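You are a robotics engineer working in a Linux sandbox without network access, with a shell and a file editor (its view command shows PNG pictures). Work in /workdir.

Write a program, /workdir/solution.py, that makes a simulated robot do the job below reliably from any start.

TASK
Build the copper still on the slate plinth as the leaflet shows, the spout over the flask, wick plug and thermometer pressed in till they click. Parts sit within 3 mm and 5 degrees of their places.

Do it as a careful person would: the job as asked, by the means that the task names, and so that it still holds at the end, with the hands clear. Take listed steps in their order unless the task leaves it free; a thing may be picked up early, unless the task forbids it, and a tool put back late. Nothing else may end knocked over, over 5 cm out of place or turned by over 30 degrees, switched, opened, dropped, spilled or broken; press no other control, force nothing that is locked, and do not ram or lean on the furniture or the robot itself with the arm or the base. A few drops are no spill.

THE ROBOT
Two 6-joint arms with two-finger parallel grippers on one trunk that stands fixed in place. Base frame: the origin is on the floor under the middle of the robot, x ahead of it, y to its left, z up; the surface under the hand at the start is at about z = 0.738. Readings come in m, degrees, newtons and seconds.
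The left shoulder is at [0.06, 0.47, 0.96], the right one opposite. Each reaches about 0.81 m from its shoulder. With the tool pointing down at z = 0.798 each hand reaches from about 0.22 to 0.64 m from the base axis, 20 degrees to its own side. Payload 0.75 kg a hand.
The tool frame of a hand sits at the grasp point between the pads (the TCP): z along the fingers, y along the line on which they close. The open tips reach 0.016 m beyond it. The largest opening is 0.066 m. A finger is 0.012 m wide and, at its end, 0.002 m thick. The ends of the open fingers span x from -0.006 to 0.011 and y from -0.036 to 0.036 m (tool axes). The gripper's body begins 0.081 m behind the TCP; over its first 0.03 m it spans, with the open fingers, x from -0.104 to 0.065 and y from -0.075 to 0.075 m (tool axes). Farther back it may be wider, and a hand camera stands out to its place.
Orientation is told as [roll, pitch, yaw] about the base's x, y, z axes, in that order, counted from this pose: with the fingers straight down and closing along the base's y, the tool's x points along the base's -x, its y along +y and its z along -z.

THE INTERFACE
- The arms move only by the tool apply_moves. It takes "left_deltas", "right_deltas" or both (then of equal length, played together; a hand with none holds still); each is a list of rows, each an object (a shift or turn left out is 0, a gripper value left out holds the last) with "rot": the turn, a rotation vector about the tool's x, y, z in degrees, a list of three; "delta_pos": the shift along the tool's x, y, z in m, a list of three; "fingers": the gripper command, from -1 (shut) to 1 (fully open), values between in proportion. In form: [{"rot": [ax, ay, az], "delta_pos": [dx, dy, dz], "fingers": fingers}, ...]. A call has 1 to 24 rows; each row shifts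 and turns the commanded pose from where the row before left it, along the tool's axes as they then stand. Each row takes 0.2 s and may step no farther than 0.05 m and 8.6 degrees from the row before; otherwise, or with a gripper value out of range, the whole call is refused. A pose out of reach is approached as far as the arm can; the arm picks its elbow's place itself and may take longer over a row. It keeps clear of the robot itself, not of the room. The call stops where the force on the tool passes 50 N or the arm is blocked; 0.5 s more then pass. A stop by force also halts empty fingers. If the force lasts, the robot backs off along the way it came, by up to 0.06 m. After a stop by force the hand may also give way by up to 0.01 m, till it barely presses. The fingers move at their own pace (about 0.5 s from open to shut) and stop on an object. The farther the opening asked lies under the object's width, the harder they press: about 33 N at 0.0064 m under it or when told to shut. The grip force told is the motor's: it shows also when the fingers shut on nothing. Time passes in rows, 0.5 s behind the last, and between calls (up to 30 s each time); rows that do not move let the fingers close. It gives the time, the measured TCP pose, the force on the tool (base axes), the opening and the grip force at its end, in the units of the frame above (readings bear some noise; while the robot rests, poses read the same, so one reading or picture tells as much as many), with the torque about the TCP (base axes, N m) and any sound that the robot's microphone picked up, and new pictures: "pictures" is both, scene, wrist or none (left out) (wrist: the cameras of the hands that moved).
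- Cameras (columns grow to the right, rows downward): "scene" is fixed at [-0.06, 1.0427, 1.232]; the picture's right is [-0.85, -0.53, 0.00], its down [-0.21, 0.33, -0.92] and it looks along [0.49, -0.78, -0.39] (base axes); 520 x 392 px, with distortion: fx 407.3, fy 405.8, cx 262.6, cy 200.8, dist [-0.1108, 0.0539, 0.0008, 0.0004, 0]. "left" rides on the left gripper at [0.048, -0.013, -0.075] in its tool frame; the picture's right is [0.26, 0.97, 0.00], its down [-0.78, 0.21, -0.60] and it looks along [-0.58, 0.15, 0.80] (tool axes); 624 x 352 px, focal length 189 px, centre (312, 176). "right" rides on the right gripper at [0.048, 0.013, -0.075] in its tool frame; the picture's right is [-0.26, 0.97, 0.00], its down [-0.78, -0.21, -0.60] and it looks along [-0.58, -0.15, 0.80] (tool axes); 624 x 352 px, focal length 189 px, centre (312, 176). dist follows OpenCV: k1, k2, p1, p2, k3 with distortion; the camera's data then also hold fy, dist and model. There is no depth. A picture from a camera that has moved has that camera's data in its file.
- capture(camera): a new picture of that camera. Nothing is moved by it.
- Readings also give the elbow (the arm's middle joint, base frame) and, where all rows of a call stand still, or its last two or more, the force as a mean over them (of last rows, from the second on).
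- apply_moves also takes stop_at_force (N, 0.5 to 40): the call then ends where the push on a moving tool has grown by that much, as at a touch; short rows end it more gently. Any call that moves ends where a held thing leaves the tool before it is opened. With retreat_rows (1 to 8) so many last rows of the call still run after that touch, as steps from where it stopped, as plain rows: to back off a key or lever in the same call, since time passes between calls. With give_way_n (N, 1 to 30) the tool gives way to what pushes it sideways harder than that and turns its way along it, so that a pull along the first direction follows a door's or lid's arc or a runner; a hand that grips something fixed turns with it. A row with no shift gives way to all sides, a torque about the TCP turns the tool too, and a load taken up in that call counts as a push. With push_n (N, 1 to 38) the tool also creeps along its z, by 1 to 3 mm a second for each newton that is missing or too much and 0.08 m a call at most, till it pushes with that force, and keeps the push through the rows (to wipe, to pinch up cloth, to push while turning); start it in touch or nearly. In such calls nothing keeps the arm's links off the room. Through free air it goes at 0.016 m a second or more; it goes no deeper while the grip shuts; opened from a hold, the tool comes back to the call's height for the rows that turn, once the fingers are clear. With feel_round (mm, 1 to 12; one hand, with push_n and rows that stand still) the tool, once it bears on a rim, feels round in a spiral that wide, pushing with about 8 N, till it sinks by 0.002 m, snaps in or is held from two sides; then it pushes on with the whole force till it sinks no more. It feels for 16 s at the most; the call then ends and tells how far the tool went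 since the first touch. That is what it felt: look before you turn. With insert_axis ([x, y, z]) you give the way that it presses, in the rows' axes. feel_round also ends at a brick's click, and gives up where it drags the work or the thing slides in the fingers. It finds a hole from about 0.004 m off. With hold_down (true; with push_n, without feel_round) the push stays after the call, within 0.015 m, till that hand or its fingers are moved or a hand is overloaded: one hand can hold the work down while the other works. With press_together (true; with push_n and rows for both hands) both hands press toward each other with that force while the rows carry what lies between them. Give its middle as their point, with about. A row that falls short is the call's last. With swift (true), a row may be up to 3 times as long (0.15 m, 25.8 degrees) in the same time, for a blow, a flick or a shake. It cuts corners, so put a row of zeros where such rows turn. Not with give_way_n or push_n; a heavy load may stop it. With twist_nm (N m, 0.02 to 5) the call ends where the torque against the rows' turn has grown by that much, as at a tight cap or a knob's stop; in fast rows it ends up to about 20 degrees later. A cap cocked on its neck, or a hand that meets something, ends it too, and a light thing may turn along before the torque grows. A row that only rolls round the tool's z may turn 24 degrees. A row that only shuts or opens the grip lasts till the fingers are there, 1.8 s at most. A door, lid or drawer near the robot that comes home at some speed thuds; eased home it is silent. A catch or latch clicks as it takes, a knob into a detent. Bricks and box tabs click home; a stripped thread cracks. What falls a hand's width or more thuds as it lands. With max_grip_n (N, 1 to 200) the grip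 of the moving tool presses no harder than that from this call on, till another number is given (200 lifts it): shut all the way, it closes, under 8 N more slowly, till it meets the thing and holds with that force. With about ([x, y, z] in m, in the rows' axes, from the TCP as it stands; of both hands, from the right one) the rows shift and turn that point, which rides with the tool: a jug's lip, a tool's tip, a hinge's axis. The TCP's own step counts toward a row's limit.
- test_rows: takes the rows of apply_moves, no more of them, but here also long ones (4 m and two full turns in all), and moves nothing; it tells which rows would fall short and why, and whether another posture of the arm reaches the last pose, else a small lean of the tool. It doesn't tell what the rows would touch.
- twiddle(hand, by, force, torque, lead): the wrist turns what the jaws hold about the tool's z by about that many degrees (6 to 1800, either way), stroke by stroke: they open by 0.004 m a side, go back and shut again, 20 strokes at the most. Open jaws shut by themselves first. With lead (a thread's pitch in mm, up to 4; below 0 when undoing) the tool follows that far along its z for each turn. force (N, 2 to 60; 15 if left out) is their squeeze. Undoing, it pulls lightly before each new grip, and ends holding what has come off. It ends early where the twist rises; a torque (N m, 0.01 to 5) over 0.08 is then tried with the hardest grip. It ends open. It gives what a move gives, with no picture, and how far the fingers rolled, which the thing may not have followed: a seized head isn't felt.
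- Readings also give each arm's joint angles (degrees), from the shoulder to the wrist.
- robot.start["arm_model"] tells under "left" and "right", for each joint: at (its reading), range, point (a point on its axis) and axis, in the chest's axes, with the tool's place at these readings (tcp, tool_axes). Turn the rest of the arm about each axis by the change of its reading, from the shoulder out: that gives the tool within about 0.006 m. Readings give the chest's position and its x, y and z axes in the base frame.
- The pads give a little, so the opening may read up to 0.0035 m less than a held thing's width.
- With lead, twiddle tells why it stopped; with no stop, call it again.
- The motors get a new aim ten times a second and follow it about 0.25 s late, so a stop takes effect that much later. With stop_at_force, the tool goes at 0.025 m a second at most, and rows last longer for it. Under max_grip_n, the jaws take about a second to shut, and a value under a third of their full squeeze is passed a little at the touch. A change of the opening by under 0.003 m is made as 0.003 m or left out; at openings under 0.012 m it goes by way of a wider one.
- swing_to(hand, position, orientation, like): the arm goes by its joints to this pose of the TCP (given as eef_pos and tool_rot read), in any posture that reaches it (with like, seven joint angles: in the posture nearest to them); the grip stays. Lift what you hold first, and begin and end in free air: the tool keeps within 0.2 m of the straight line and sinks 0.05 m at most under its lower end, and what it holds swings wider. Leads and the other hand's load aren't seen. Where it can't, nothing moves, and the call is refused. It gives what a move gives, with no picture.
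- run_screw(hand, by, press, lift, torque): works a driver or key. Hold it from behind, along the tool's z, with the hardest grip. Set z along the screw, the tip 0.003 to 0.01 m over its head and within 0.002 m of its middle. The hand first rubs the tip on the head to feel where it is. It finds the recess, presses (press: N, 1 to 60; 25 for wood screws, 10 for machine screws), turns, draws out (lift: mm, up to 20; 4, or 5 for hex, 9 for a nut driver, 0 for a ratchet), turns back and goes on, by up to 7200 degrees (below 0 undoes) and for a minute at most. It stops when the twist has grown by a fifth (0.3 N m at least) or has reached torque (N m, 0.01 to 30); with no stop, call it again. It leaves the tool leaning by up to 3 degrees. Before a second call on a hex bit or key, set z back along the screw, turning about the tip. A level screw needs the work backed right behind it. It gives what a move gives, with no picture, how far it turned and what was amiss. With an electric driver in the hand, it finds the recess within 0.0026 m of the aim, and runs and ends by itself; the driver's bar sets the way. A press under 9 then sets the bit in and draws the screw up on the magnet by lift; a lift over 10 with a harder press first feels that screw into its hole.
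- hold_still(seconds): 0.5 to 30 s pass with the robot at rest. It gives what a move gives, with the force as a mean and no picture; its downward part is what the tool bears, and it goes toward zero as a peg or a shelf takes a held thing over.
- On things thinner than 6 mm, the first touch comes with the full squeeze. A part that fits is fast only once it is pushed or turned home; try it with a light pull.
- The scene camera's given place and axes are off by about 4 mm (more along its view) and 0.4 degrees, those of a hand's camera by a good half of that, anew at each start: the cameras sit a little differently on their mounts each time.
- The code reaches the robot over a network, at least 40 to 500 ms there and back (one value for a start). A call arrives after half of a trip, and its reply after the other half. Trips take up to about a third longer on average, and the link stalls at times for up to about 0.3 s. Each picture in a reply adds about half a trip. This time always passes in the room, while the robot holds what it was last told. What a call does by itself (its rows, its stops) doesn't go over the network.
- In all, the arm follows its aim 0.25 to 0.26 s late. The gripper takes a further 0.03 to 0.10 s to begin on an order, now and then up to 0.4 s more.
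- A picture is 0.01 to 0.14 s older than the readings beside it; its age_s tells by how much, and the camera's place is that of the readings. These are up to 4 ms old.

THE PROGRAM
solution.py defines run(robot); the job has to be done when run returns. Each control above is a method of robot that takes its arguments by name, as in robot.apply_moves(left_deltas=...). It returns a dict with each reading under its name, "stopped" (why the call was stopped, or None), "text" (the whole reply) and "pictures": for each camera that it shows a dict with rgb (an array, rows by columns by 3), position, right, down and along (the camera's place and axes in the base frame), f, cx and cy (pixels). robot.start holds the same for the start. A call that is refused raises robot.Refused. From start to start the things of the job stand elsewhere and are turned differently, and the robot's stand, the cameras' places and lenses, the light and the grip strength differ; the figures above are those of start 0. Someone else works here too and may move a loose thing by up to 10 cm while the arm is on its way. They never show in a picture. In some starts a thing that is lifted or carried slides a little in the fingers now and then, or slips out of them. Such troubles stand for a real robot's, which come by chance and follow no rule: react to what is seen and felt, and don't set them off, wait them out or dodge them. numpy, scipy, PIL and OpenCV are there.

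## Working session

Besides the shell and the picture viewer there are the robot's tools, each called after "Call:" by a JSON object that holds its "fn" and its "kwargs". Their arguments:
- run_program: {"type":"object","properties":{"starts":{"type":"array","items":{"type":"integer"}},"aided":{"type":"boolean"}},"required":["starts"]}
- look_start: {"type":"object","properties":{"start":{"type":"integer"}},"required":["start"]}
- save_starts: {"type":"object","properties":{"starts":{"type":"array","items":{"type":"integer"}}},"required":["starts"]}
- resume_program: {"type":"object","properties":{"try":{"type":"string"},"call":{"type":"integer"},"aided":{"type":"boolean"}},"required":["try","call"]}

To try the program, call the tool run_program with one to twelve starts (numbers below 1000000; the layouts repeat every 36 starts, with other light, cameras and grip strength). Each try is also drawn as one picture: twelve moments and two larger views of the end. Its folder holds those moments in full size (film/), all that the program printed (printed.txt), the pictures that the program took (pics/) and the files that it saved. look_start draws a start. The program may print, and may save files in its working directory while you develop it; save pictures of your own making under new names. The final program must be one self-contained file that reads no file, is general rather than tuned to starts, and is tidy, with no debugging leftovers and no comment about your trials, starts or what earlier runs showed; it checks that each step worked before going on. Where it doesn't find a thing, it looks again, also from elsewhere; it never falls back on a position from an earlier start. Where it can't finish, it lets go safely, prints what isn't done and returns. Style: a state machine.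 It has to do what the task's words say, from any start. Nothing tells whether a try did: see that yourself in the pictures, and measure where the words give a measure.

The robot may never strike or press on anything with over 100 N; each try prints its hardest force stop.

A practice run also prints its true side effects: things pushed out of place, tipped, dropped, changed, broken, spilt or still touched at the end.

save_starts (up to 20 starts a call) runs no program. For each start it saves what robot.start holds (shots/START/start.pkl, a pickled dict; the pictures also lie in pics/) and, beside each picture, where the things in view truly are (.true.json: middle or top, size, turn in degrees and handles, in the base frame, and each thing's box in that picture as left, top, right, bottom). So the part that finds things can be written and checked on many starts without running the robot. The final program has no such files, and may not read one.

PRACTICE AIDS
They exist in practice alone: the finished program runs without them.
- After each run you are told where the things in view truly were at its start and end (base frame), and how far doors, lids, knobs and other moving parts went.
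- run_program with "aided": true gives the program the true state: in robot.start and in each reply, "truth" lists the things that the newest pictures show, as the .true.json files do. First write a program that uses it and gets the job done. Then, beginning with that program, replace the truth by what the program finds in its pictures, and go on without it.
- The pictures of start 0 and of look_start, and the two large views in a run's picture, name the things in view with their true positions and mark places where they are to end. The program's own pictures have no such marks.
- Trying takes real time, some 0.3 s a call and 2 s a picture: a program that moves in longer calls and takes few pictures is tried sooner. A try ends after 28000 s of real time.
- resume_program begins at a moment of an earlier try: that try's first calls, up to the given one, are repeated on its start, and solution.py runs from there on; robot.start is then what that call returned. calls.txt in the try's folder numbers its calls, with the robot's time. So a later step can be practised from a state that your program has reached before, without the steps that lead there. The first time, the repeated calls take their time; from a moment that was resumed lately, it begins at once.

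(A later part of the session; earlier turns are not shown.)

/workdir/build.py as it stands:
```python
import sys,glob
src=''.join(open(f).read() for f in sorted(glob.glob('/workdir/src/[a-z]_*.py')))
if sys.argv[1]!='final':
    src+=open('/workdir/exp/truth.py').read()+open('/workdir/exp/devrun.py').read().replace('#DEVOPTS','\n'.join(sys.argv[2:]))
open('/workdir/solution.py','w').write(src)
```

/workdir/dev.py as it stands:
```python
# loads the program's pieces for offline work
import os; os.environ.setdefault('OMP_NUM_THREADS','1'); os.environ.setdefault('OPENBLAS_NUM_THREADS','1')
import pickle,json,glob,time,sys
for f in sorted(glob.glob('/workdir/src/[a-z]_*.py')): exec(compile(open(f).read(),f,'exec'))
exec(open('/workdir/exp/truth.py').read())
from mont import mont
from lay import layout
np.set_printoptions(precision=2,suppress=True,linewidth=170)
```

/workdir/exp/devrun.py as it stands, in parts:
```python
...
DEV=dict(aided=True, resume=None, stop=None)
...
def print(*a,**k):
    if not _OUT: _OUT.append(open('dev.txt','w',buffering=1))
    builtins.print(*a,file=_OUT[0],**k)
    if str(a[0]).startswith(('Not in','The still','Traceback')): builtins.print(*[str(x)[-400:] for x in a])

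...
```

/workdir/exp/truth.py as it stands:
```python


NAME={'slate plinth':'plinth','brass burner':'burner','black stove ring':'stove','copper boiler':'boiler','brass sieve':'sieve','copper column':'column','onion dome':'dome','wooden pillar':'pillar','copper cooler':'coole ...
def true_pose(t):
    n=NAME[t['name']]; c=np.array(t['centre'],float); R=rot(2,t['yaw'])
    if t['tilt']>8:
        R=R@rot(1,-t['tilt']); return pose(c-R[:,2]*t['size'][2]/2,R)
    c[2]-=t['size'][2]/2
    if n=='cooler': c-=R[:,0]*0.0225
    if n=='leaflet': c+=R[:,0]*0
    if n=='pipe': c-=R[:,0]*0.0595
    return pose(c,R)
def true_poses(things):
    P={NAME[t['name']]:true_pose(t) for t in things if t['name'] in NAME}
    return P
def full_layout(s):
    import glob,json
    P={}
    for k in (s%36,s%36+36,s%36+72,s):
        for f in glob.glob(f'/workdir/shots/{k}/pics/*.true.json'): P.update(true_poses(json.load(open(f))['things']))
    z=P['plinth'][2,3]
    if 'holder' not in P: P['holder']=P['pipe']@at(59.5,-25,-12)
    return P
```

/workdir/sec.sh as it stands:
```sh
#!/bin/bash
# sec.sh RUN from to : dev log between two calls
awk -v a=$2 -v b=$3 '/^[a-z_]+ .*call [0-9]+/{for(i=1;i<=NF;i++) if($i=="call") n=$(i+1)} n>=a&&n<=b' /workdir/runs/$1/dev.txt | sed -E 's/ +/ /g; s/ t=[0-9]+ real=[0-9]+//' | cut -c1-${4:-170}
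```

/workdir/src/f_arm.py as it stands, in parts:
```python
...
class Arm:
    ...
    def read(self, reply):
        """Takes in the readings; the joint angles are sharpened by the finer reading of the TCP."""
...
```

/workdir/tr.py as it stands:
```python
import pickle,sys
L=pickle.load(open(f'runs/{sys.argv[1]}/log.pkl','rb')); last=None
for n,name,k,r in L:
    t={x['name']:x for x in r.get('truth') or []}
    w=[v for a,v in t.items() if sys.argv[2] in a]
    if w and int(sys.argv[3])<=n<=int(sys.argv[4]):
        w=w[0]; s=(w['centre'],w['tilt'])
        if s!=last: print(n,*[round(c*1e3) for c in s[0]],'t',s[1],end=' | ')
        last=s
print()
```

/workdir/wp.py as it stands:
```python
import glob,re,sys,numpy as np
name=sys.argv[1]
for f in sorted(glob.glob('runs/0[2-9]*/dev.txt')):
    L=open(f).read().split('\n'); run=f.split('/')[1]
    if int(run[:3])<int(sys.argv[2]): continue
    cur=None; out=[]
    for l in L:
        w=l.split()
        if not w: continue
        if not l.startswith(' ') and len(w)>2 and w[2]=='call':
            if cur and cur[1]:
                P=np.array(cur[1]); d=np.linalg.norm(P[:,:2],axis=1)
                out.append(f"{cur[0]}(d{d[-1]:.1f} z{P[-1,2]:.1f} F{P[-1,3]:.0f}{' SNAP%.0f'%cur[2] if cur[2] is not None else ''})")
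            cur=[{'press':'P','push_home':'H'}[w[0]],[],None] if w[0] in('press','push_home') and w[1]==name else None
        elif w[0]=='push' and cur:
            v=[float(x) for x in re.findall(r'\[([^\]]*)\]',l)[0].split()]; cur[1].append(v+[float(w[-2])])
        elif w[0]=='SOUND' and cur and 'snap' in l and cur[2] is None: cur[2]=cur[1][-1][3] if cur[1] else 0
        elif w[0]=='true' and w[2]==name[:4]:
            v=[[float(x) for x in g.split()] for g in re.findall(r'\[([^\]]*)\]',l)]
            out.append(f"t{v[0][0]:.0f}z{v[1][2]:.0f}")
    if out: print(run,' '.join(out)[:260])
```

Call:
{"fn": "run_program", "kwargs": {"starts": [214,215,216,217,218], "aided": true}}

```text
start 214: the program ran to its end; ended at 830 s after 552 calls; force stops 0; side effects: none; picture: runs/056_start214/film.png
truly, at the start (base frame, m): slate plinth middle [0.49, -0.035, 0.756], turned -91.0 degrees; brass burner middle [0.268, 0.208, 0.756], turned 0.0 degrees; black stove ring middle [0.331, 0.039, 0.771], turned -40.0 degrees; copper boiler middle [0.29, 0.397, 0.782], turned 95.0 degrees; brass sieve middle [0.678, 0.104, 0.76], turned 98.0 degrees; copper column middle [0.348, 0.202, 0.767], turned 146.0 degrees; onion dome middle [0.491, 0.315, 0.774], turned -119.0 degrees; wooden pillar middle [0.322, -0.338, 0.783], turned 89.0 degrees; copper cooler middle [0.351, -0.426, 0.784], turned 164.0 degrees; cooling coil middle [0.675, -0.324, 0.789], turned -169.0 degrees; receiving flask middle [0.429, -0.323, 0.773], turned 76.0 degrees; swan neck pipe middle [0.569, -0.317, 0.795], turned -88.0 degrees; wick plug middle [0.322, -0.269, 0.752], turned -131.0 degrees; round thermometer middle [0.347, -0.129, 0.756], turned 142.0 degrees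; pipe holder middle [0.544, -0.318, 0.775], turned -88.0 degrees; knurled spindle middle [0.396, 0.515, 0.793], turned -87.0 degrees
truly, at the end (base frame, m): slate plinth middle [0.489, -0.035, 0.756], turned -91.0 degrees; brass burner middle [0.492, 0.05, 0.776], turned 84.0 degrees; black stove ring middle [0.492, 0.049, 0.791], turned -27.0 degrees; copper boiler middle [0.491, 0.05, 0.852], turned -23.0 degrees; brass sieve middle [0.61, 0.033, 0.76], turned 98.0 degrees; copper column middle [0.348, 0.202, 0.767], turned 146.0 degrees; onion dome middle [0.491, 0.315, 0.774], turned -119.0 degrees; wooden pillar middle [0.489, -0.07, 0.803], turned 105.0 degrees; copper cooler middle [0.351, -0.426, 0.784], turned 164.0 degrees; cooling coil middle [0.675, -0.324, 0.789], turned -169.0 degrees; receiving flask middle [0.488, -0.143, 0.793], turned 91.0 degrees; swan neck pipe middle [0.569, -0.317, 0.795], turned -88.0 degrees; round thermometer middle [0.347, -0.129, 0.756], turned 142.0 degrees; knurled spindle middle [0.396, 0.515, 0.793], turned -87.0 degrees; black hand wheel middle [0.31, 0.518, 0.758], turned -87.0 degrees; black thumb nut middle [0.307, 0.596, 0.759], turned -87.0 degrees
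Not in place: sieve, column, dome, cooler, coil, pipe, thermometer
VERDICT sieve 120.7 z-130.0 t0 y-0; column 208.3 z-140.5 t0 y-0; dome 265.0 z-180.5 t0 y-0; cooler 380.3 z-94.2 t0 y-105; coil 315.2 z-105.2 t0 y-0; pipe 316.9 z-178.5 t0 y3; thermometer 229.4 z-259.5 t0 y-0;

start 215: the program ran to its end; ended at 1281 s after 849 calls; force stops 0; side effects: none; picture: runs/056_start215/film.png
truly, at the start (base frame, m): slate plinth middle [0.451, -0.002, 0.757], turned -86.0 degrees; brass burner middle [0.325, 0.201, 0.758], turned -108.0 degrees; black stove ring middle [0.311, 0.065, 0.773], turned 171.0 degrees; copper boiler middle [0.487, 0.308, 0.784], turned 1.0 degrees; brass sieve middle [0.617, -0.007, 0.761], turned -119.0 degrees; copper column middle [0.489, 0.212, 0.769], turned -129.0 degrees; onion dome middle [0.333, 0.408, 0.776], turned 103.0 degrees; wooden pillar middle [0.324, -0.17, 0.785], turned -88.0 degrees; copper cooler middle [0.399, -0.343, 0.785], turned -22.0 degrees; cooling coil middle [0.422, -0.436, 0.791], turned -90.0 degrees; receiving flask middle [0.312, -0.012, 0.775], turned 167.0 degrees; swan neck pipe middle [0.578, -0.329, 0.797], turned -88.0 degrees; wick plug middle [0.523, -0.19, 0.753], turned 162.0 degrees; round thermometer middle [0.655, -0.194, 0.757], turned -49.0 degrees; pipe holder middle [0.553, -0.33, 0.777], turned -88.0 degrees; knurled spindle middle [0.439, 0.521, 0.794], turned -90.0 degrees
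truly, at the end (base frame, m): slate plinth middle [0.451, -0.002, 0.757], turned -86.0 degrees; brass burner middle [0.446, 0.082, 0.778], turned -110.0 degrees; black stove ring middle [0.445, 0.083, 0.793], turned -177.0 degrees; copper boiler middle [0.444, 0.084, 0.854], turned -23.0 degrees; copper column middle [0.445, 0.084, 0.909], turned -144.0 degrees; onion dome middle [0.445, 0.084, 0.956], turned 70.0 degrees; wooden pillar middle [0.453, -0.037, 0.805], turned -89.0 degrees; copper cooler middle [0.455, -0.059, 0.879], turned -85.0 degrees; cooling coil middle [0.454, -0.036, 0.896], turned 5.0 degrees; receiving flask middle [0.458, -0.11, 0.795], turned 149.0 degrees; swan neck pipe middle [0.45, 0.025, 0.975], turned -86.0 degrees; wick plug middle [0.446, 0.082, 0.797], turned -134.0 degrees; round thermometer middle [0.446, 0.084, 1.017], turned 2.0 degrees; knurled spindle middle [0.439, 0.521, 0.794], turned -90.0 degrees; black hand wheel middle [0.354, 0.528, 0.76], turned -90.0 degrees; black thumb nut middle [0.355, 0.606, 0.761], turned -90.0 degrees
The still is built.
VERDICT sieve 2.2 z0.0 t0 y-0;

start 216: the program ran to its end; ended at 3175 s after 1684 calls; force stops 0; side effects: none; picture: runs/056_start216/film.png
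truly, at the start (base frame, m): slate plinth middle [0.447, 0.115, 0.751], turned -83.0 degrees; brass burner middle [0.295, 0.131, 0.752], turned -52.0 degrees; black stove ring middle [0.443, 0.381, 0.767], turned 27.0 degrees; copper boiler middle [0.438, 0.53, 0.778], turned -123.0 degrees; brass sieve middle [0.538, 0.298, 0.755], turned -127.0 degrees; copper column middle [0.307, 0.298, 0.763], turned 91.0 degrees; onion dome middle [0.3, 0.399, 0.77], turned 26.0 degrees; wooden pillar middle [0.319, -0.113, 0.779], turned 178.0 degrees; copper cooler middle [0.266, 0.009, 0.779], turned 108.0 degrees; cooling coil middle [0.357, -0.198, 0.785], turned -99.0 degrees; receiving flask middle [0.436, -0.308, 0.769], turned 161.0 degrees; swan neck pipe middle [0.63, -0.15, 0.79], turned -77.0 degrees; wick plug middle [0.558, -0.162, 0.755], turned -29.0 degrees; round thermometer middle [0.613, -0.029, 0.751], turned -104.0 degrees; leaflet middle [0.664, 0.532, 0.87], turned -83.0 degrees; knurled spindle middle [0.341, 0.636, 0.788], turned -83.0 degrees
truly, at the end (base frame, m): slate plinth middle [0.465, 0.099, 0.751], turned -88.0 degrees; brass burner middle [0.471, 0.174, 0.779], turned 104.0 degrees; black stove ring middle [0.443, 0.381, 0.767], turned 27.0 degrees; copper boiler middle [0.438, 0.53, 0.778], turned -123.0 degrees; brass sieve middle [0.538, 0.298, 0.755], turned -127.0 degrees; copper column middle [0.307, 0.298, 0.763], turned 91.0 degrees; onion dome middle [0.3, 0.399, 0.77], turned 26.0 degrees; wooden pillar middle [0.466, 0.064, 0.799], turned -165.0 degrees; copper cooler middle [0.266, 0.009, 0.779], turned 108.0 degrees; cooling coil middle [0.357, -0.198, 0.785], turned -99.0 degrees; receiving flask middle [0.468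, -0.009, 0.789], turned -174.0 degrees; swan neck pipe middle [0.63, -0.15, 0.79], turned -77.0 degrees; wick plug middle [0.486, 0.246, 0.767], turned 68.0 degrees; round thermometer middle [0.613, -0.029, 0.751], turned -104.0 degrees; knurled spindle middle [0.341, 0.636, 0.788], turned -83.0 degrees; black hand wheel middle [0.256, 0.633, 0.754], turned -83.0 degrees
Not in place: burner, wick, stove, boiler, sieve, column, dome, cooler, coil, pipe, thermometer
VERDICT burner 13.4 z7.5 t0 y-0; wick 79.5 z-10.5 t90 y0; stove 198.0 z-19.5 t0 y0; boiler 346.9 z-69.5 t0 y-0; sieve 137.0 z-130.0 t0 y-0; column 192.5 z-139.5 t0 y0; dome 269.3 z-179.5 t0 y0; cooler 207.8 z-94.2 t0 y-164; coil 283.9 z-104.2 t0 y-0; pipe 316.3 z-178.5 t0 y11; thermometer 261.0 z-259.5 t0 y-0;

start 217: the program ran to its end; ended at 1517 s after 981 calls; force stops 0; side effects: none; picture: runs/056_start217/film.png
truly, at the start (base frame, m): slate plinth middle [0.39, -0.073, 0.749], turned -81.0 degrees; brass burner middle [0.202, 0.331, 0.749], turned -104.0 degrees; black stove ring middle [0.469, 0.29, 0.764], turned 13.0 degrees; copper boiler middle [0.32, 0.323, 0.775], turned -54.0 degrees; brass sieve middle [0.216, 0.052, 0.753], turned -157.0 degrees; copper column middle [0.499, 0.033, 0.76], turned -172.0 degrees; onion dome middle [0.366, 0.196, 0.767], turned 99.0 degrees; wooden pillar middle [0.251, -0.088, 0.776], turned -78.0 degrees; copper cooler middle [0.28, -0.348, 0.777], turned -174.0 degrees; cooling coil middle [0.266, -0.214, 0.782], turned -119.0 degrees; receiving flask middle [0.552, -0.268, 0.766], turned -74.0 degrees; swan neck pipe middle [0.449, -0.386, 0.788], turned -81.0 degrees; wick plug middle [0.584, -0.33, 0.745], turned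 -15.0 degrees; round thermometer middle [0.559, -0.195, 0.749], turned -104.0 degrees; pipe holder middle [0.425, -0.39, 0.768], turned -81.0 degrees; knurled spindle middle [0.324, 0.438, 0.786], turned -86.0 degrees
truly, at the end (base frame, m): slate plinth middle [0.39, -0.074, 0.749], turned -81.0 degrees; brass burner middle [0.377, 0.009, 0.769], turned -100.0 degrees; black stove ring middle [0.377, 0.009, 0.784], turned -20.0 degrees; copper boiler middle [0.377, 0.01, 0.845], turned 63.0 degrees; copper column middle [0.377, 0.011, 0.9], turned 176.0 degrees; onion dome middle [0.377, 0.012, 0.947], turned 82.0 degrees; wooden pillar middle [0.396, -0.108, 0.796], turned -94.0 degrees; copper cooler middle [0.4, -0.13, 0.871], turned -81.0 degrees; cooling coil middle [0.397, -0.107, 0.887], turned -122.0 degrees; receiving flask middle [0.407, -0.181, 0.786], turned -56.0 degrees; swan neck pipe middle [0.387, -0.046, 0.966], turned -80.0 degrees; round thermometer middle [0.377, 0.012, 1.008], turned -77.0 degrees; knurled spindle middle [0.324, 0.438, 0.786], turned -86.0 degrees; brass spacer middle [0.319, 0.513, 0.766], turned -86.0 degrees; black hand wheel middle [0.239, 0.44, 0.751], turned -86.0 degrees; black thumb nut middle [0.234, 0.517, 0.752], turned -86.0 degrees
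The still is built.
VERDICT pipe 2.6 z-0.5 t0 y1;

start 218: the program ran to its end; ended at 1437 s after 869 calls; force stops 0; side effects: none; picture: runs/056_start218/film.png
truly, at the start (base frame, m): slate plinth middle [0.611, -0.056, 0.759], turned 18.0 degrees; brass burner middle [0.629, 0.171, 0.76], turned -2.0 degrees; black stove ring middle [0.631, 0.336, 0.775], turned 23.0 degrees; copper boiler middle [0.517, 0.28, 0.786], turned -97.0 degrees; brass sieve middle [0.576, 0.086, 0.763], turned 72.0 degrees; copper column middle [0.33, -0.013, 0.771], turned -100.0 degrees; onion dome middle [0.493, 0.391, 0.778], turned 76.0 degrees; wooden pillar middle [0.408, -0.313, 0.787], turned -103.0 degrees; copper cooler middle [0.414, -0.44, 0.787], turned 111.0 degrees; cooling coil middle [0.39, -0.126, 0.793], turned -71.0 degrees; receiving flask middle [0.631, -0.326, 0.777], turned -122.0 degrees; swan neck pipe middle [0.551, -0.288, 0.799], turned -87.0 degrees; wick plug middle [0.7, -0.324, 0.755], turned -97.0 degrees; round thermometer middle [0.434, -0.234, 0.759], turned -137.0 degrees; pipe holder middle [0.526, -0.29, 0.779], turned -87.0 degrees; knurled spindle middle [0.461, 0.509, 0.796], turned -86.0 degrees
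truly, at the end (base frame, m): slate plinth middle [0.581, -0.089, 0.759], turned 5.0 degrees; brass burner middle [0.497, -0.096, 0.78], turned -54.0 degrees; black stove ring middle [0.497, -0.095, 0.795], turned 28.0 degrees; copper boiler middle [0.497, -0.095, 0.856], turned 173.0 degrees; copper column middle [0.497, -0.096, 0.911], turned -118.0 degrees; onion dome middle [0.496, -0.096, 0.958], turned -18.0 degrees; wooden pillar middle [0.616, -0.085, 0.807], turned -175.0 degrees; copper cooler middle [0.638, -0.083, 0.881], turned 5.0 degrees; cooling coil middle [0.616, -0.086, 0.898], turned -138.0 degrees; receiving flask middle [0.688, -0.08, 0.797], turned -149.0 degrees; swan neck pipe middle [0.555, -0.091, 0.976], turned 4.0 degrees; round thermometer middle [0.496, -0.095, 1.018], turned 157.0 degrees; knurled spindle middle [0.461, 0.509, 0.796], turned -86.0 degrees; black hand wheel middle [0.375, 0.511, 0.762], turned -86.0 degrees; black thumb nut middle [0.37, 0.588, 0.763], turned -86.0 degrees; brass spacer middle [0.456, 0.584, 0.776], turned -86.0 degrees
The still is built.
VERDICT
```

```bash
cd /workdir && ./ds.sh 056_start21{4,5,6,7,8}; python wp.py wick 56; python wp.py thermometer 56
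```

```text
== 056_start214
surv@8 no-colu no-siev no-wick insp@52 | burn@58Lc2 | flas@114Rc1 | pill@166Rc1 | wick@222Rc5 t4 s0.0z2 p1.5 e1.2 push@278 snap297 | stov@306Lc2 | boil@356Lc2 | siev@406Lc5 <TROUBLE 412 approach the sieve is not where it was> surv@414 <TROUBLE 461 choose no grip takes the sieve to its place> surv@461 <TROUBLE 505 choose no grip takes the sieve to its place> surv@505 <TROUBLE 549 choose no grip takes the sieve to its place> <Not in place: sieve, column, dome, cooler, coil, pipe, thermometer> <VERDICT sieve 120.7 z-130.0 t0 y-0; column 208.3 z-140.5 t0 y-0; dome 265.0 z-180.5 t0 y-0; cooler 380.3 z-94.2 t0 y-105; coil 315.2 z-105.2 t0 y-0; pipe 316.9 z-178.5 t0>
== 056_start215
surv@8 no-wick insp@52 | burn@59Lc1 | flas@114Rc1 | pill@167Rc1 | wick@212R>tc7 stray wick [ 1.2 -1.2 -3.3] 2 | wick@242Rc5 stray wick [1.2 0.5 2.7] 11 t10 s4.4z4 p5.0 e0.6 push@298 snap322 stray wick [-0.5 1.8 0.3] 4 push@330 | stov@351Lc2 | boil@414Lc1 | siev@456Rc6 | colu@500Lc1 | dome@560Lc2 | cool@614Rc4 | coil@670Rc2 | pipe@732Rc5 | ther@792Rc4 snap836 <The still is built.> <VERDICT sieve 2.2 z0.0 t0 y-0;>
== 056_start216
surv@8 no-pipe no-wick insp@52 | burn@59Lc1 | flas@118Rc1 | pill@167Lc1 | wick@228R>tc6 stray wick [ 0.9 -0.2 3.9] 3 | wick@264Lc1 stray wick [-3. -3.3 -7.2] 3 t90 s77.3z-11 p77.3 e0.5 | wick@327Lc2 <TROUBLE 358 align the wick has swung between the fingers> put_@358 stray wick [-0.7 9.6 3.5] 6 surv@384 stray burner [-3.6 -6.9 -8.2] 9 no-burn insp@430 insp@436 insp@443 surv@453 insp@498 ?burn | burn@504L>tc8 <TROUBLE 535 grasp the fingers missed the burner> surv@537 stray burner [-7.4 1.4 1.4] 13 no-burn insp@582 insp@589 surv@598 insp@644 surv@650 insp@697 ?burn | burn@703L>tc8 <TROUBLE 734 grasp the fingers missed the burner> surv@736 stray burner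 [-6.4 -2.4 -6.6] 7 no-wick insp@781 insp@789 | burn@797Lc1 <TROUBLE 841 carry the burner can't be set down as it is held> put_@841 <TROUBLE 841 put_aside there is no free spot for the burner> put_@841 <TROUBLE 841 put_aside there is no free spot for the burner> put_@841 <TROUBLE 841 put_aside there is no free spot for the burner> surv@847 stray burner [-7.2 1.8 1.2] 13 | burn@893Lc1 retr@967 retr@990 retr@1013 retr@1040 retr@1066 retr@1092 retr@1121 retr@1146 retr@1170 retr@1197 <TROUBLE 1198 retry the burner does not go in> put_@1198 <TROUBLE 1201 put_aside there is no free spot for the burner> put_@1201 <TROUBLE 1201 put_aside there is no free spot for the burner> put_@1201 <TROUBLE 1201 put_aside there is no free spot for the burner> surv@1211 stray burner [ 10.5 -20.7 6.2] 3 | burn@1256Lc1 <TROUBLE 1274 poise the burner is not where it was> surv@1276 stray burner [-5.9 -1.5 -7. ] 5 | burn@1321Lc1 <TROUBLE 1326 poise the burner is not where it was> surv@1328 stray burner [-5.7 0.6 1.9] 8 no-burn insp@1374 | burn@1380Lc1 | burn@1383Lc1 retr@1453 retr@1476 retr@1499 retr@1527 retr@1549 retr@1571 retr@1597 retr@1620 retr@1642 retr@1669 <TROUBLE 1670 retry the burner does not go in> put_@1670 <TROUBLE 1672 put_aside there is no free spot for the burner> put_@1672 <TROUBLE 1672 put_aside there is no free spot for the burner> put_@1672 <TROUBLE 1672 put_aside there is no free spot for the burner> <Not in place: burner, wick, stove, boiler, sieve, column, dome, cooler> <VERDICT burner 13.4 z7.5 t0 y-0; wick 79.5 z-10.5 t90 y0; stove 198.0 z-19.5 t0 y0; boiler 346.9 z-69.5 t0 y-0; sieve 137.0 z-130.0 t0 y-0; column 192.5 z-139.5 t0 y0; do>
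== 056_start217
surv@8 no-wick insp@52 | boil@61L>tc3 <TROUBLE 77 carry the left arm fell short (stopped in row 6 (left hand)> surv@81 no-boil insp@125 <TROUBLE 134 choose no grip takes the burner to its place> surv@134 | burn@179L>tsc9 | burn@206Lc1 | flas@254Rc1 | pill@308Rc1 | wick@356Rc5 t2 s0.0z2 p0.3 e0.5 push@422 snap448 | stov@455Lc2 | boil@515Lc5 | siev@566Rc2 | colu@618Lc1 | dome@680Lc1 | cool@736Rc3 | coil@785Rc1 | pipe@844Rc4 t0 s1.0 p2.1 e1.8 | ther@899Rc1 t1 s0.7z4 p2.1 e2.4 push@950 snap967 t0 s0.6 p2.1 e2.6 <The still is built.> <VERDICT pipe 2.6 z-0.5 t0 y1;>
== 056_start218
surv@8 no-wick insp@52 | plin@61L>tc7 | plin@90R>tc3 | burn@119Lc5 | flas@166Rc6 | pill@211Rc3 | wick@259R>tsc12 | wick@290Lc6 push@344 snap360 | stov@368Lc5 | boil@430Lc4 | siev@476Lc4 t0 s1.0 p2.2 e1.4 | colu@525Rc1 | dome@580Lc4 | cool@631Rc6 | coil@683Rc3 t0 s1.6 p2.1 e0.7 | pipe@741Rc3 retr@783 | ther@811Rc2 snap859 t1 s0.4 p1.4 e0.1 <The still is built.> <VERDICT>
056_start214 P(d1.7 z1.5 F30) t4z2 H(d0.4 z-1.3 F22 SNAP0) t0z0
056_start215 P(d2.8 z1.4 F18) t10z4 H(d2.3 z-3.7 F37 SNAP24) t0z0 H(d1.0 z1.8 F27) t0z0
056_start216 P(d1.9 z1.1 F13) t90z-11
056_start217 P(d1.7 z0.8 F29) t2z2 H(d0.4 z-1.4 F28 SNAP18) t0z0
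056_start218 P(d0.7 z0.9 F29) t0z1 H(d0.4 z-0.5 F23 SNAP0) t0z0
056_start215 t0z-0
056_start217 t1z4 H(d1.1 z-3.5 F25 SNAP8) t0z0
056_start218 t1z0
```

```bash
cd /workdir; ./sec.sh 056_start216 296 385 210 | grep -v -E "travel|settle"
```

```text
insert wick call 300
 look 303 l 0.2s burn(0.53,170,5) wick(0.65,77,0) wick(0.62,78,0) | err vs burn [-0.4 1.4 0.6] tilt 0.8/[2]
 look 304 r 0.2s burn(0.44,84,2) | err vs burn [-0.4 1.4 0.6] tilt 0.8/[2]
 sink 310 True 0.8,-1.2,11.5(F0.7) -0.5,0.2,9.6(o0.06 F0.0) -1.1,0.2,8.3(o0.16 F0.9) -0.9,0.2,7.7(o0.35 F2.6) -1.2,0.4,6.9(o0.49 F4.1)
press wick call 310
 push 311 at [-0.7 0.1 6.5] F 6.4 7.1
 push 312 at [ 0.2 -0. 5.6] F 9.3 9.5
 push 313 at [1.2 0.3 3.2] F 11.9 10.7
 push 314 at [1.2 0.4 3. ] F 10.4 9.5
 push 315 at [0.4 0.5 2.8] F 12.4 10.8
 push 316 at [-0.1 1.1 1.6] F 14.5 12.6
 push 317 at [-1. 1.5 1.3] F 12.3 10.8
 push 318 at [-1. 1.6 1.1] F 13.2 12.5
 look 319 l 0.3s burn(0.61,151,11) wick(0.56,75,9) wick(0.6,71,2) | err vs burn [ 0.3 -0.1 -1.9] tilt 2.5/[8]
 look 320 r 0.2s burn(0.45,78,2) | err vs burn [ 0.4 -0.2 -1.9] tilt 2.5/[8]
release wick call 320
check wick call 323
 look 324 l 0.2s burn(0.62,190,2) wick(0.2,105,4) | err vs burn [-38. -67.3 13.3] tilt 0.3/[90]
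 look 325 r 0.1s burn(0.44,88,1) wick(0.24,55,4) | err vs burn [-38. -67.3 13.3] tilt 0.3/[90]
 stray wick [-3. -3.3 -7.2] 3
 true seat wick [90] [-62.1 46.1 -11. ] pl [-61.7 46.5 -10.5] est [-0.4 -0.3 2.4]
 look 326 l 0.2s burn(0.62,183,1) wick(0.32,89,2) | err vs burn [-41.4 -67.3 5.8] tilt 2.8/[90]
 look 327 r 0.1s burn(0.45,70,2) wick(0.33,42,1) | err vs burn [-40.9 -67.2 4.3] tilt 3.0/[90]
choose wick call 327
approach wick call 327 left onto=burner risk=0 cost=2.3 q=[-37. 37. 88. 2. 58. 13.]
 look 331 l 0.2s burn(0.57,164,1) wick(0.29,76,0) wick(0.41,73,0) | err vs plin [-40.9 -64.7 3.7] tilt 3.0/[90]
poise wick call 331
 look 333 l 0.1s burn(0.58,155,1) wick(0.37,95,2) wick(0.36,96,1) | err vs plin [-40.7 -64.4 3.3] tilt 3.1/[90]
 look 335 l 0.2s burn(0.64,167,2) wick(0.41,88,1) wick(0.36,93,1) | err vs plin [-40.5 -64.4 3. ] tilt 3.0/[90]
grasp wick call 335
lift wick call 345
 look 347 l 0.1s burn(0.31,138,8) wick(0.29,81,3) wick(0.38,80,18) | err vs plin [-39.4 -59.6 37.9] tilt 4.5/[90]
carry wick call 347
 look 349 l 0.1s burn(0.23,191,2) wick(0.27,82,1) wick(0.21,78,4) | err vs burn [-31.7 -65.3 94. ] tilt 0.9/[90]
align wick call 349
 look 353 r 0.1s burn(0.14,101,2) siev(0.27,52,0) wickNone | err vs burn [-31.7 -65.3 94. ] tilt 0.9/[90]
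TROUBLE 358 align the wick has swung between the fingers
recover wick call 358
put_aside wick call 358
carry wick call 360
 look 363 l 0.2s wick(0.31,82,3) wick(0.36,83,3) | err vs burn [-220.5 -450.9 5.9] tilt 2.1/[90]
set_down wick call 363
 sink 379 True 3.2,-5.6,10.3(F34.9) 3.2,-5.5,10.3(o0.26 F27.5) 3.2,-5.6,10.3(o0.50 F28.9) 3.3,-5.6,10.3(o0.76 F33.0)
release wick call 379
 STOPPED 381 None ["left hand out of reach, approached as far as the arm can: row 1 (row 1: the arm can't take that pose from this posture; short by 0.0 m and 4.0 degrees)"]
check wick call 382
 look 383 l 0.1s wick(0.08,100,1) | err vs burn [-208.7 -458.4 -48.8] tilt 0.0/[90]
 stray wick [-0.7 9.6 3.5] 6
 look 384 l 0.1s wick(0.36,92,0) | err vs burn [-209.5 -448.8 -45.8] tilt 5.7/[90]
choose wick call 384
survey wick call 384
```

```bash
cd /workdir && python ov.py 056_start216 wick 45 4 303 304 319 320 324 325 331 347; python tr.py 056_start216 wick 310 326
```

```text
310 437 199 798 t 2 | 311 437 198 797 t 2 | 312 438 198 797 t 4 | 313 439 198 796 t 7 | 314 439 199 796 t 8 | 316 438 199 796 t 8 | 317 437 200 796 t 8 | 321 437 200 797 t 8 | 322 465 242 767 t 89 | 323 470 254 767 t 90 | 
```

View /workdir/v/o.png

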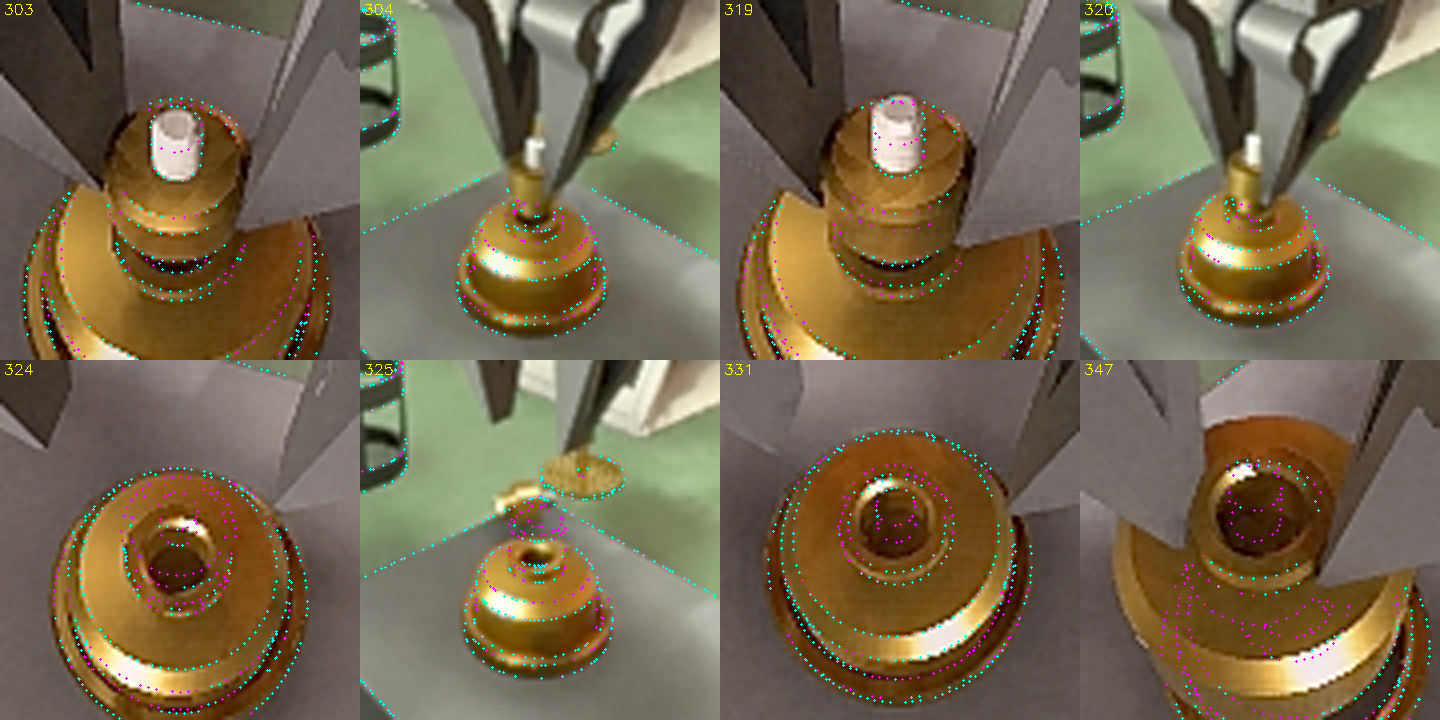

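```bash
cd /workdir && cat tr.py; cat > wq.py <<'E'
import glob,re,sys,pickle,numpy as np,os
for f in sorted(glob.glob('runs/0[3-9]*/dev.txt')):
    run=f.split('/')[1]
    if int(run[:3])<int(sys.argv[1]) or not os.path.exists(f'runs/{run}/ck/ck_0_begin.pkl'): continue
    try: log=pickle.load(open(f'runs/{run}/log.pkl','rb'))
    except Exception: continue
    def truth(n,name):
        for k in range(n-1,-1,-1):
            r=[x for x in log[k] if isinstance(x,dict) and 'truth' in x]
            for t in (r[0]['truth'] or []) if r else []:
                if name in t['name']: return t
    st=None; err=None; out=[]
    for l in open(f):
        w=l.split()
        if not w: continue
        if not l.startswith(' ') and len(w)>2 and w[2]=='call': st,name=w[0],w[1]; continue
        if name!='wick': continue
        if w[0]=='look' and 'err vs' in l: err=np.array([float(x) for x in re.findall(r'\[([^\]]*)\]',l)[0].split()])
        def s(n):
            a,b=truth(n,'wick'),truth(n,'burner'); return f"{(a['middle'][2]-b['middle'][2])*1e3-19.4:.0f}/{a['tilt']:.0f}"
        if w[0]=='sink' and st=='insert':
            p=np.array([float(x) for x in re.findall(r'(-?[\d.]+,-?[\d.]+,-?[\d.]+)\(',l)[-1].split(',')])-err
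            out.append(f"e{np.hypot(*p[:2]):.1f} z{p[2]:.1f} {s(int(w[1]))} |")
        if w[0]=='push' and st=='press':
            t=s(int(w[1]))
            if not out or not out[-1].endswith(t): out.append(f"F{float(w[-2]):.0f}:{t}")
        if w[0]=='SOUND' and st=='press': out.append('SNAP')
    if out: print(run[9:],' '.join(out)[:150])
E
python wq.py 36
```

```text
import pickle,sys
L=pickle.load(open(f'runs/{sys.argv[1]}/log.pkl','rb')); last=None
for n,name,k,r in L:
    t={x['name']:x for x in r.get('truth') or []}
    w=[v for a,v in t.items() if sys.argv[2] in a]
    if w and int(sys.argv[3])<=n<=int(sys.argv[4]):
        w=w[0]; s=(w['centre'],w['tilt'])
        if s!=last: print(n,*[round(c*1e3) for c in s[0]],'t',s[1],end=' | ')
        last=s
print()Traceback (most recent call last):
  File "/workdir/wq.py", line 17, in <module>
    if name!='wick': continue
       ^^^^
NameError: name 'name' is not defined
```

```bash
cd /workdir && sed -i "s/st=None; err=None/st=name=None; err=None/; s/\['middle'\]/['centre']/g" wq.py && python wq.py 30
```

```text
104 e0.8 z6.2 6/1 | F6:6/1 F11:5/1 F15:4/1 F19:3/1 SNAP F26:1/1
80 e0.9 z6.6 6/2 | F10:6/2
88 e1.3 z5.2 5/4 | SNAP F8:1/4 F12:1/3 F16:-0/3 F21:-0/2
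91 e1.8 z6.2 6/1 | F6:4/1 F8:2/1 F12:1/1 SNAP F15:1/1
93 e1.3 z5.6 6/2 | F8:5/3 F11:4/3 SNAP F13:1/3 F20:-0/2 F21:-0/3
104 e0.5 z6.2 6/1 | F8:6/1 F11:5/1 F16:4/1 F21:1/1
80 e1.3 z6.8 7/2 | F11:6/2 F13:5/2 F18:4/2 SNAP F18:2/2
81 e0.9 z5.3 5/2 | F11:4/3 F10:3/3 SNAP F12:-0/3
86 e1.4 z5.3 5/1 | F10:4/1 F12:3/1 F12:1/1 SNAP F15:-0/1
93 e2.5 z5.0 6/3 | F10:4/3 SNAP F11:1/4
87 e0.6 z6.8 7/2 | F7:6/2 F13:5/1 F15:4/1 F17:4/0 F19:2/4
90 e1.1 z7.1 7/3 | F12:6/3 F14:6/2 F20:5/2 F20:5/1 F22:4/1 F23:4/4 F26:4/6
92 e1.3 z6.3 6/1 | F6:6/1 F12:5/1 F15:6/0 F18:5/0 F26:4/0 F29:2/0
95 e0.6 z4.4 5/7 | F11:4/7 F15:3/7 F13:1/8
101 e1.2 z5.3 6/3 | F6:5/2 F7:4/3 SNAP F8:1/4
96 e0.5 z6.1 6/2 | F9:6/2 F12:4/1 F14:3/1 SNAP F18:1/1
97 e0.1 z5.9 6/2 | F9:6/2 F11:5/3 F14:4/3 F17:3/3 SNAP F19:-0/3
98 e1.3 z5.5 5/2 | F9:5/1 F13:4/1 F19:3/1 F20:1/0 SNAP F22:-0/0
99 e0.8 z6.8 6/1 | F9:6/1 F14:5/1 F18:4/1 F24:3/1 SNAP F27:1/2
102 e1.1 z5.3 6/2 | F8:5/1 F14:4/1 F19:3/1 F19:2/2 SNAP F23:1/2
106 e1.5 z6.2 7/2 | F8:6/2 F12:5/2 F14:5/1 F15:5/2 F19:4/2 SNAP F26:-0/1
107 e0.5 z6.7 6/2 | F8:6/2 F9:6/1 F11:5/1 F13:4/1 SNAP F20:1/1
126 e1.4 z7.3 7/1 | F6:7/1 F10:6/1 F15:5/2 F22:4/2 F27:3/2 SNAP F25:-0/1
130 e0.6 z6.3 7/1 | F9:6/1 F12:5/1 F13:5/4 F15:4/4 F20:4/5
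113 e0.8 z6.8 6/1 | F7:6/1 F10:6/0 F12:5/0 F17:4/0 F24:3/1 SNAP F29:1/1
124 e1.6 z4.4 4/2 | F8:3/2 SNAP F9:1/2
127 e0.9 z6.7 6/2 | F9:6/1 F14:6/0 F16:5/1 F17:4/1 F27:2/1
129 e0.4 z6.2 6/1 | F6:5/1 F8:4/1 F9:3/0 SNAP F11:1/1
140 e0.7 z7.0 7/0 | F7:6/0 F12:6/1 F16:5/0 F19:4/0 F23:4/1 F25:4/0 SNAP F27:1/0
136 e0.3 z7.1 7/1 | F9:6/1 F14:5/0 F16:4/1 SNAP F19:1/1
147 e0.9 z4.4 5/1 | F8:4/1 F8:2/1 SNAP F9:1/1
151 e1.0 z6.2 6/1 | F8:5/1 F9:4/1 F13:2/1 F19:1/1 SNAP F25:1/1
158 e0.1 z5.3 6/2 | F11:4/2 F14:4/3 F16:3/4 F18:3/5
208 e1.8 z7.9 8/1 | F8:7/1 F8:6/3 F11:5/3 F15:4/3 SNAP F15:1/3
209 e0.7 z6.2 7/2 | F13:6/2 F16:6/1 F16:5/0 F20:5/1 F24:4/0 SNAP F27:1/0
211 e1.3 z3.3 4/2 | F6:2/2 SNAP F14:-0/1
212 e0.6 z5.1 5/1 | F6:4/1 F7:2/0 SNAP F8:-0/0
213 e1.6 z6.0 7/2 | F8:6/1 F12:5/1 F14:5/0 F15:4/8 F17:4/9 F19:4/10
214 e0.7 z6.2 6/6 | F8:6/5 F10:5/5 F15:4/5 F15:4/4 F17:2/4
215 e1.4 z6.7 7/1 | F8:6/1 F12:6/2 F16:6/0 F16:5/2 F16:5/3 F18:4/9
216 e1.3 z6.3 7/2 | F6:6/2 F9:6/4 F12:5/7 F10:5/8
217 e0.6 z7.5 7/2 | F6:7/2 F9:6/2 F16:5/2 F22:4/2 F26:3/2
218 e1.3 z5.8 6/0 | F10:4/0 F14:3/0 F11:2/0 F19:1/0
```

```bash
cd /workdir && grep -n "DEV" exp/devrun.py | cut -c1-220
```

```text
6:DEV=dict(aided=True, resume=None, stop=None)
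7:#DEVOPTS
147:    if DEV['resume']:
148:        job,name,R.truth,g=pickle.load(open(DEV['resume'],'rb')); job.world.robot=R; job.world.ground=g and pickle.load(open(os.path.join(os.path.dirname(DEV['resume']),os.path.basename(g)),'rb'))
150:        for a in job.world.arms: a.robot=R; a.rounding=getattr(a,'rounding',np.eye(4)); a.adrift|=DEV.get('resync',False); a.held=getattr(a,'held',a.opening)
153:        R.n=int(DEV['resume'].split('ck_')[1].split('_')[0])
173:            if DEV['stop'] and job.step and (job.step.name,name)==tuple(DEV['stop']): break
```

```bash
cd /workdir && python - <<'E'
s=open('exp/devrun.py').read()
s=s.replace("        R.n=int(DEV['resume'].split('ck_')[1].split('_')[0])\n","        R.n=int(DEV['resume'].split('ck_')[1].split('_')[0]); exec(DEV.get('patch','')); name=DEV.get('state',name)\n")
open('exp/devrun.py','w').write(s)
E
sed -n 145,176p exp/devrun.py | cut -c1-200; python build.py dev "DEV['stop']=('stove','approach')" "DEV['resume']='/workdir/runs/056_start216/ck/ck_310_press.pkl'" "DEV['state']='release'" "TROUBLES=1"
```

```text
    R=Logged(robot)
    import sys,types; m=types.ModuleType(__name__); m.__dict__.update(globals()); sys.modules[__name__]=m
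    if DEV['resume']:
        job,name,R.truth,g=pickle.load(open(DEV['resume'],'rb')); job.world.robot=R; job.world.ground=g and pickle.load(open(os.path.join(os.path.dirname(DEV['resume']),os.path.basename(g)),'rb'))
        for n,t in job.world.things.items(): t.shape=SHAPES[n]
        for a in job.world.arms: a.robot=R; a.rounding=getattr(a,'rounding',np.eye(4)); a.adrift|=DEV.get('resync',False); a.held=getattr(a,'held',a.opening)
        for s in [job.step]+([job.leg.step] if job.leg else []):
            if s and s.name in ORDER: s.__dict__.update({k:getattr(STEPS[ORDER[s.name]],k) for k in('bears','caught','depth','head')})
        R.n=int(DEV['resume'].split('ck_')[1].split('_')[0]); exec(DEV.get('patch','')); name=DEV.get('state',name)
    else: job=Job(R); name='begin'
    JOB[0]=job
    os.makedirs('ck',exist_ok=True); t0=time.time()
    try:
        state=getattr(job,name)
        while state:
            name=state.__name__.replace('aided_',''); STATE[0]=name
            print(f"{name} {job.step.name if job.step else ''} call {R.n} t={R.t:.0f} real={time.time()-t0:.0f}"+(f' {job.leg.arm.hand} onto={job.leg.onto.name} risk={job.step.risk:.0f} cost={job.leg.
            job.world.robot=None
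            for a in job.world.arms: a.robot=None
            for t in job.world.things.values(): t.shape=None
            views,job.views,lead,job.lead,ground,job.world.ground=job.views,[],job.lead,None,job.world.ground,None
            if ground is not GROUND[0]: GROUND[:]=[ground,os.path.abspath(f'ck/ground_{R.n}.pkl')]; pickle.dump(ground,open(GROUND[1],'wb'))
            try: pickle.dump((job,name,R.truth,GROUND[1]),open(f'ck/ck_{R.n}_{name}.pkl','wb'))
            except Exception as e: print('no ck',e)
            job.views,job.lead,job.world.ground=views,lead,ground
            for n,t in job.world.things.items(): t.shape=SHAPES[n]
            job.world.robot=R
            for a in job.world.arms: a.robot=R
            if DEV['stop'] and job.step and (job.step.name,name)==tuple(DEV['stop']): break
            try: state=state()
            except Trouble as t: print('TROUBLE',R.n,name,t); state=job.recover
            except (ValueError,R.Refused): print(traceback.format_exc()); state=job.recover
```

Call:
{"fn": "resume_program", "kwargs": {"try": "056_start216", "call": 310, "aided": true}}

```text
start 216: the program ran to its end; ended at 711 s after 58 calls; force stops 0; side effects: none; picture: runs/057_start216/film.png
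truly, at the start (base frame, m): slate plinth middle [0.447, 0.115, 0.751], turned -83.0 degrees; brass burner middle [0.295, 0.131, 0.752], turned -52.0 degrees; black stove ring middle [0.443, 0.381, 0.767], turned 27.0 degrees; copper boiler middle [0.438, 0.53, 0.778], turned -123.0 degrees; brass sieve middle [0.538, 0.298, 0.755], turned -127.0 degrees; copper column middle [0.307, 0.298, 0.763], turned 91.0 degrees; onion dome middle [0.3, 0.399, 0.77], turned 26.0 degrees; wooden pillar middle [0.319, -0.113, 0.779], turned 178.0 degrees; copper cooler middle [0.266, 0.009, 0.779], turned 108.0 degrees; cooling coil middle [0.357, -0.198, 0.785], turned -99.0 degrees; receiving flask middle [0.436, -0.308, 0.769], turned 161.0 degrees; swan neck pipe middle [0.63, -0.15, 0.79], turned -77.0 degrees; wick plug middle [0.558, -0.162, 0.755], turned -29.0 degrees; round thermometer middle [0.613, -0.029, 0.751], turned -104.0 degrees; leaflet middle [0.664, 0.532, 0.87], turned -83.0 degrees; knurled spindle middle [0.341, 0.636, 0.788], turned -83.0 degrees
truly, at the end (base frame, m): slate plinth middle [0.447, 0.114, 0.751], turned -83.0 degrees; brass burner middle [0.438, 0.199, 0.772], turned -34.0 degrees; black stove ring middle [0.443, 0.381, 0.767], turned 27.0 degrees; copper boiler middle [0.438, 0.53, 0.778], turned -123.0 degrees; brass sieve middle [0.538, 0.298, 0.755], turned -127.0 degrees; copper column middle [0.307, 0.298, 0.763], turned 91.0 degrees; onion dome middle [0.3, 0.399, 0.77], turned 26.0 degrees; wooden pillar middle [0.451, 0.079, 0.799], turned -161.0 degrees; copper cooler middle [0.266, 0.009, 0.779], turned 108.0 degrees; cooling coil middle [0.357, -0.198, 0.785], turned -99.0 degrees; receiving flask middle [0.459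, 0.007, 0.789], turned -170.0 degrees; swan neck pipe middle [0.63, -0.15, 0.79], turned -77.0 degrees; round thermometer middle [0.613, -0.029, 0.751], turned -104.0 degrees; knurled spindle middle [0.341, 0.636, 0.788], turned -83.0 degrees; black hand wheel middle [0.256, 0.633, 0.754], turned -83.0 degrees; brass spacer middle [0.333, 0.71, 0.768], turned -83.0 degrees
Not in place: wick, stove, boiler, sieve, column, dome, cooler, coil, pipe, thermometer
VERDICT wick 329.9 z-30.5 t90 y0; stove 182.7 z-19.5 t0 y0; boiler 331.6 z-69.5 t0 y-0; sieve 142.1 z-130.0 t0 y-0; column 163.5 z-139.5 t0 y0; dome 242.7 z-179.5 t0 y0; cooler 200.5 z-94.2 t0 y-169; coil 292.8 z-104.2 t0 y-0; pipe 341.6 z-178.5 t0 y6; thermometer 287.7 z-259.5 t0 y-0;
```

```bash
cd /workdir && R=$(ls runs | tail -1); echo $R; python tr.py $R wick 310 360; ./sec.sh $R 310 350 200 | grep -v -E "travel|settle"
```

```text
057_start216
311 437 199 798 t 2 | 312 438 198 799 t 5 | 326 438 199 799 t 5 | 327 437 199 835 t 5 | 329 437 200 828 t 4 | 330 437 200 827 t 4 | 335 439 198 807 t 4 | 336 437 199 807 t 4 | 339 439 198 805 t 4 | 340 439 198 803 t 4 | 343 440 197 804 t 3 | 344 441 196 804 t 3 | 345 440 196 801 t 3 | 346 439 197 799 t 4 | 347 440 196 799 t 4 | 349 440 196 799 t 3 | 350 439 197 798 t 1 | 351 437 199 796 t 22 | 352 436 200 796 t 22 | 353 436 200 795 t 22 | 354 436 201 795 t 22 | 355 293 232 750 t 62 | 356 189 390 747 t 90 | 357 188 401 747 t 90 | 
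release wick call 310
check wick call 313
 look 314 l 0.2s burn(0.52,185,8) wick(0.6,92,6) | err vs burn [-0.9 1.1 -1.3] tilt 0.2/[5]
 look 315 r 0.1s burn(0.46,89,2) wick(0.28,51,0) | err vs burn [-0.9 1.1 -1.1] tilt 0.2/[5]
 true seat wick [5] [1.1 0.9 8. ] pl [1.5 1.2 8.5] est [0.8 0.6 7.2]
choose wick call 315
approach wick call 315 left onto=burner risk=0 cost=1.2 q=[-36. 35. 89. -0. 57. 0.]
 look 319 l 0.2s burn(0.54,185,5) wick(0.59,100,4) wick(0.58,98,1) | err vs plin [ 0.3 0.7 -0.7] tilt 0.4/[5]
poise wick call 319
 look 321 l 0.1s burn(0.54,188,5) wick(0.63,114,1) wick(0.61,111,1) | err vs plin [ 0.3 0.7 -0.5] tilt 0.5/[5]
 look 323 l 0.1s burn(0.55,189,3) wick(0.61,106,2) wick(0.6,107,1) | err vs plin [ 0.3 0.7 -0.3] tilt 0.6/[5]
grasp wick call 323
lift wick call 326
 look 328 l 0.1s burn(0.57,223,6) wick(0.53,82,1) wick(0.54,82,0) | err vs plin [0.4 0.1 0.5] tilt 1.2/[5]
carry wick call 328
 look 330 l 0.1s burn(0.55,197,3) wick(0.51,83,0) wick(0.52,79,0) | err vs burn [-0.3 0.3 0.9] tilt 0.5/[4]
align wick call 330
 look 334 r 0.2s burn(0.46,115,4) wick(0.45,18,0) wick(0.51,15,0) | err vs burn [-0.4 0.2 0.9] tilt 0.5/[4]
 look 337 l 0.2s burn(0.53,191,3) wick(0.59,81,1) wick(0.61,77,0) | err vs burn [-0.7 0.2 0.2] tilt 0.9/[4]
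 look 338 r 0.2s burn(0.49,117,4) | err vs burn [-0.7 0.2 0.2] tilt 0.9/[4]
insert wick call 338
 look 341 l 0.2s burn(0.52,193,2) wick(0.59,81,0) wick(0.62,82,0) | err vs burn [-0.8 0.4 0.4] tilt 0.8/[4]
 look 342 r 0.2s burn(0.48,113,3) wick(0.23,16,0) wick(0.42,20,1) | err vs burn [-2.6 1.7 -0. ] tilt 1.0/[4]
 sink 349 True 1.7,-1.0,12.4(F-0.4) 0.8,-1.3,9.5(o-0.08 F-1.1) 0.1,-0.7,7.7(o-0.08 F0.7) 0.7,-1.3,7.3(o0.09 F3.6) 0.9,-1.3,7.4(o0.29 F4.1) 1.0,-1.4,7.2(o0.49 F4.9)
press wick call 349
 push 350 at [ 0.3 -0.9 6.5] F 9.1 9.2
 push 351 at [-2. 1.4 2. ] F 10.6 10.6
 look 352 l 0.3s burn(0.58,151,4) wick(0.69,72,20) wick(0.72,68,8) | err vs burn [ 2.2 -0.2 -2.6] tilt 22.4/[22]
 look 353 r 0.2s burn(0.49,88,1) | err vs burn [ 1.8 1.6 -2.2] tilt 22.4/[22]
```

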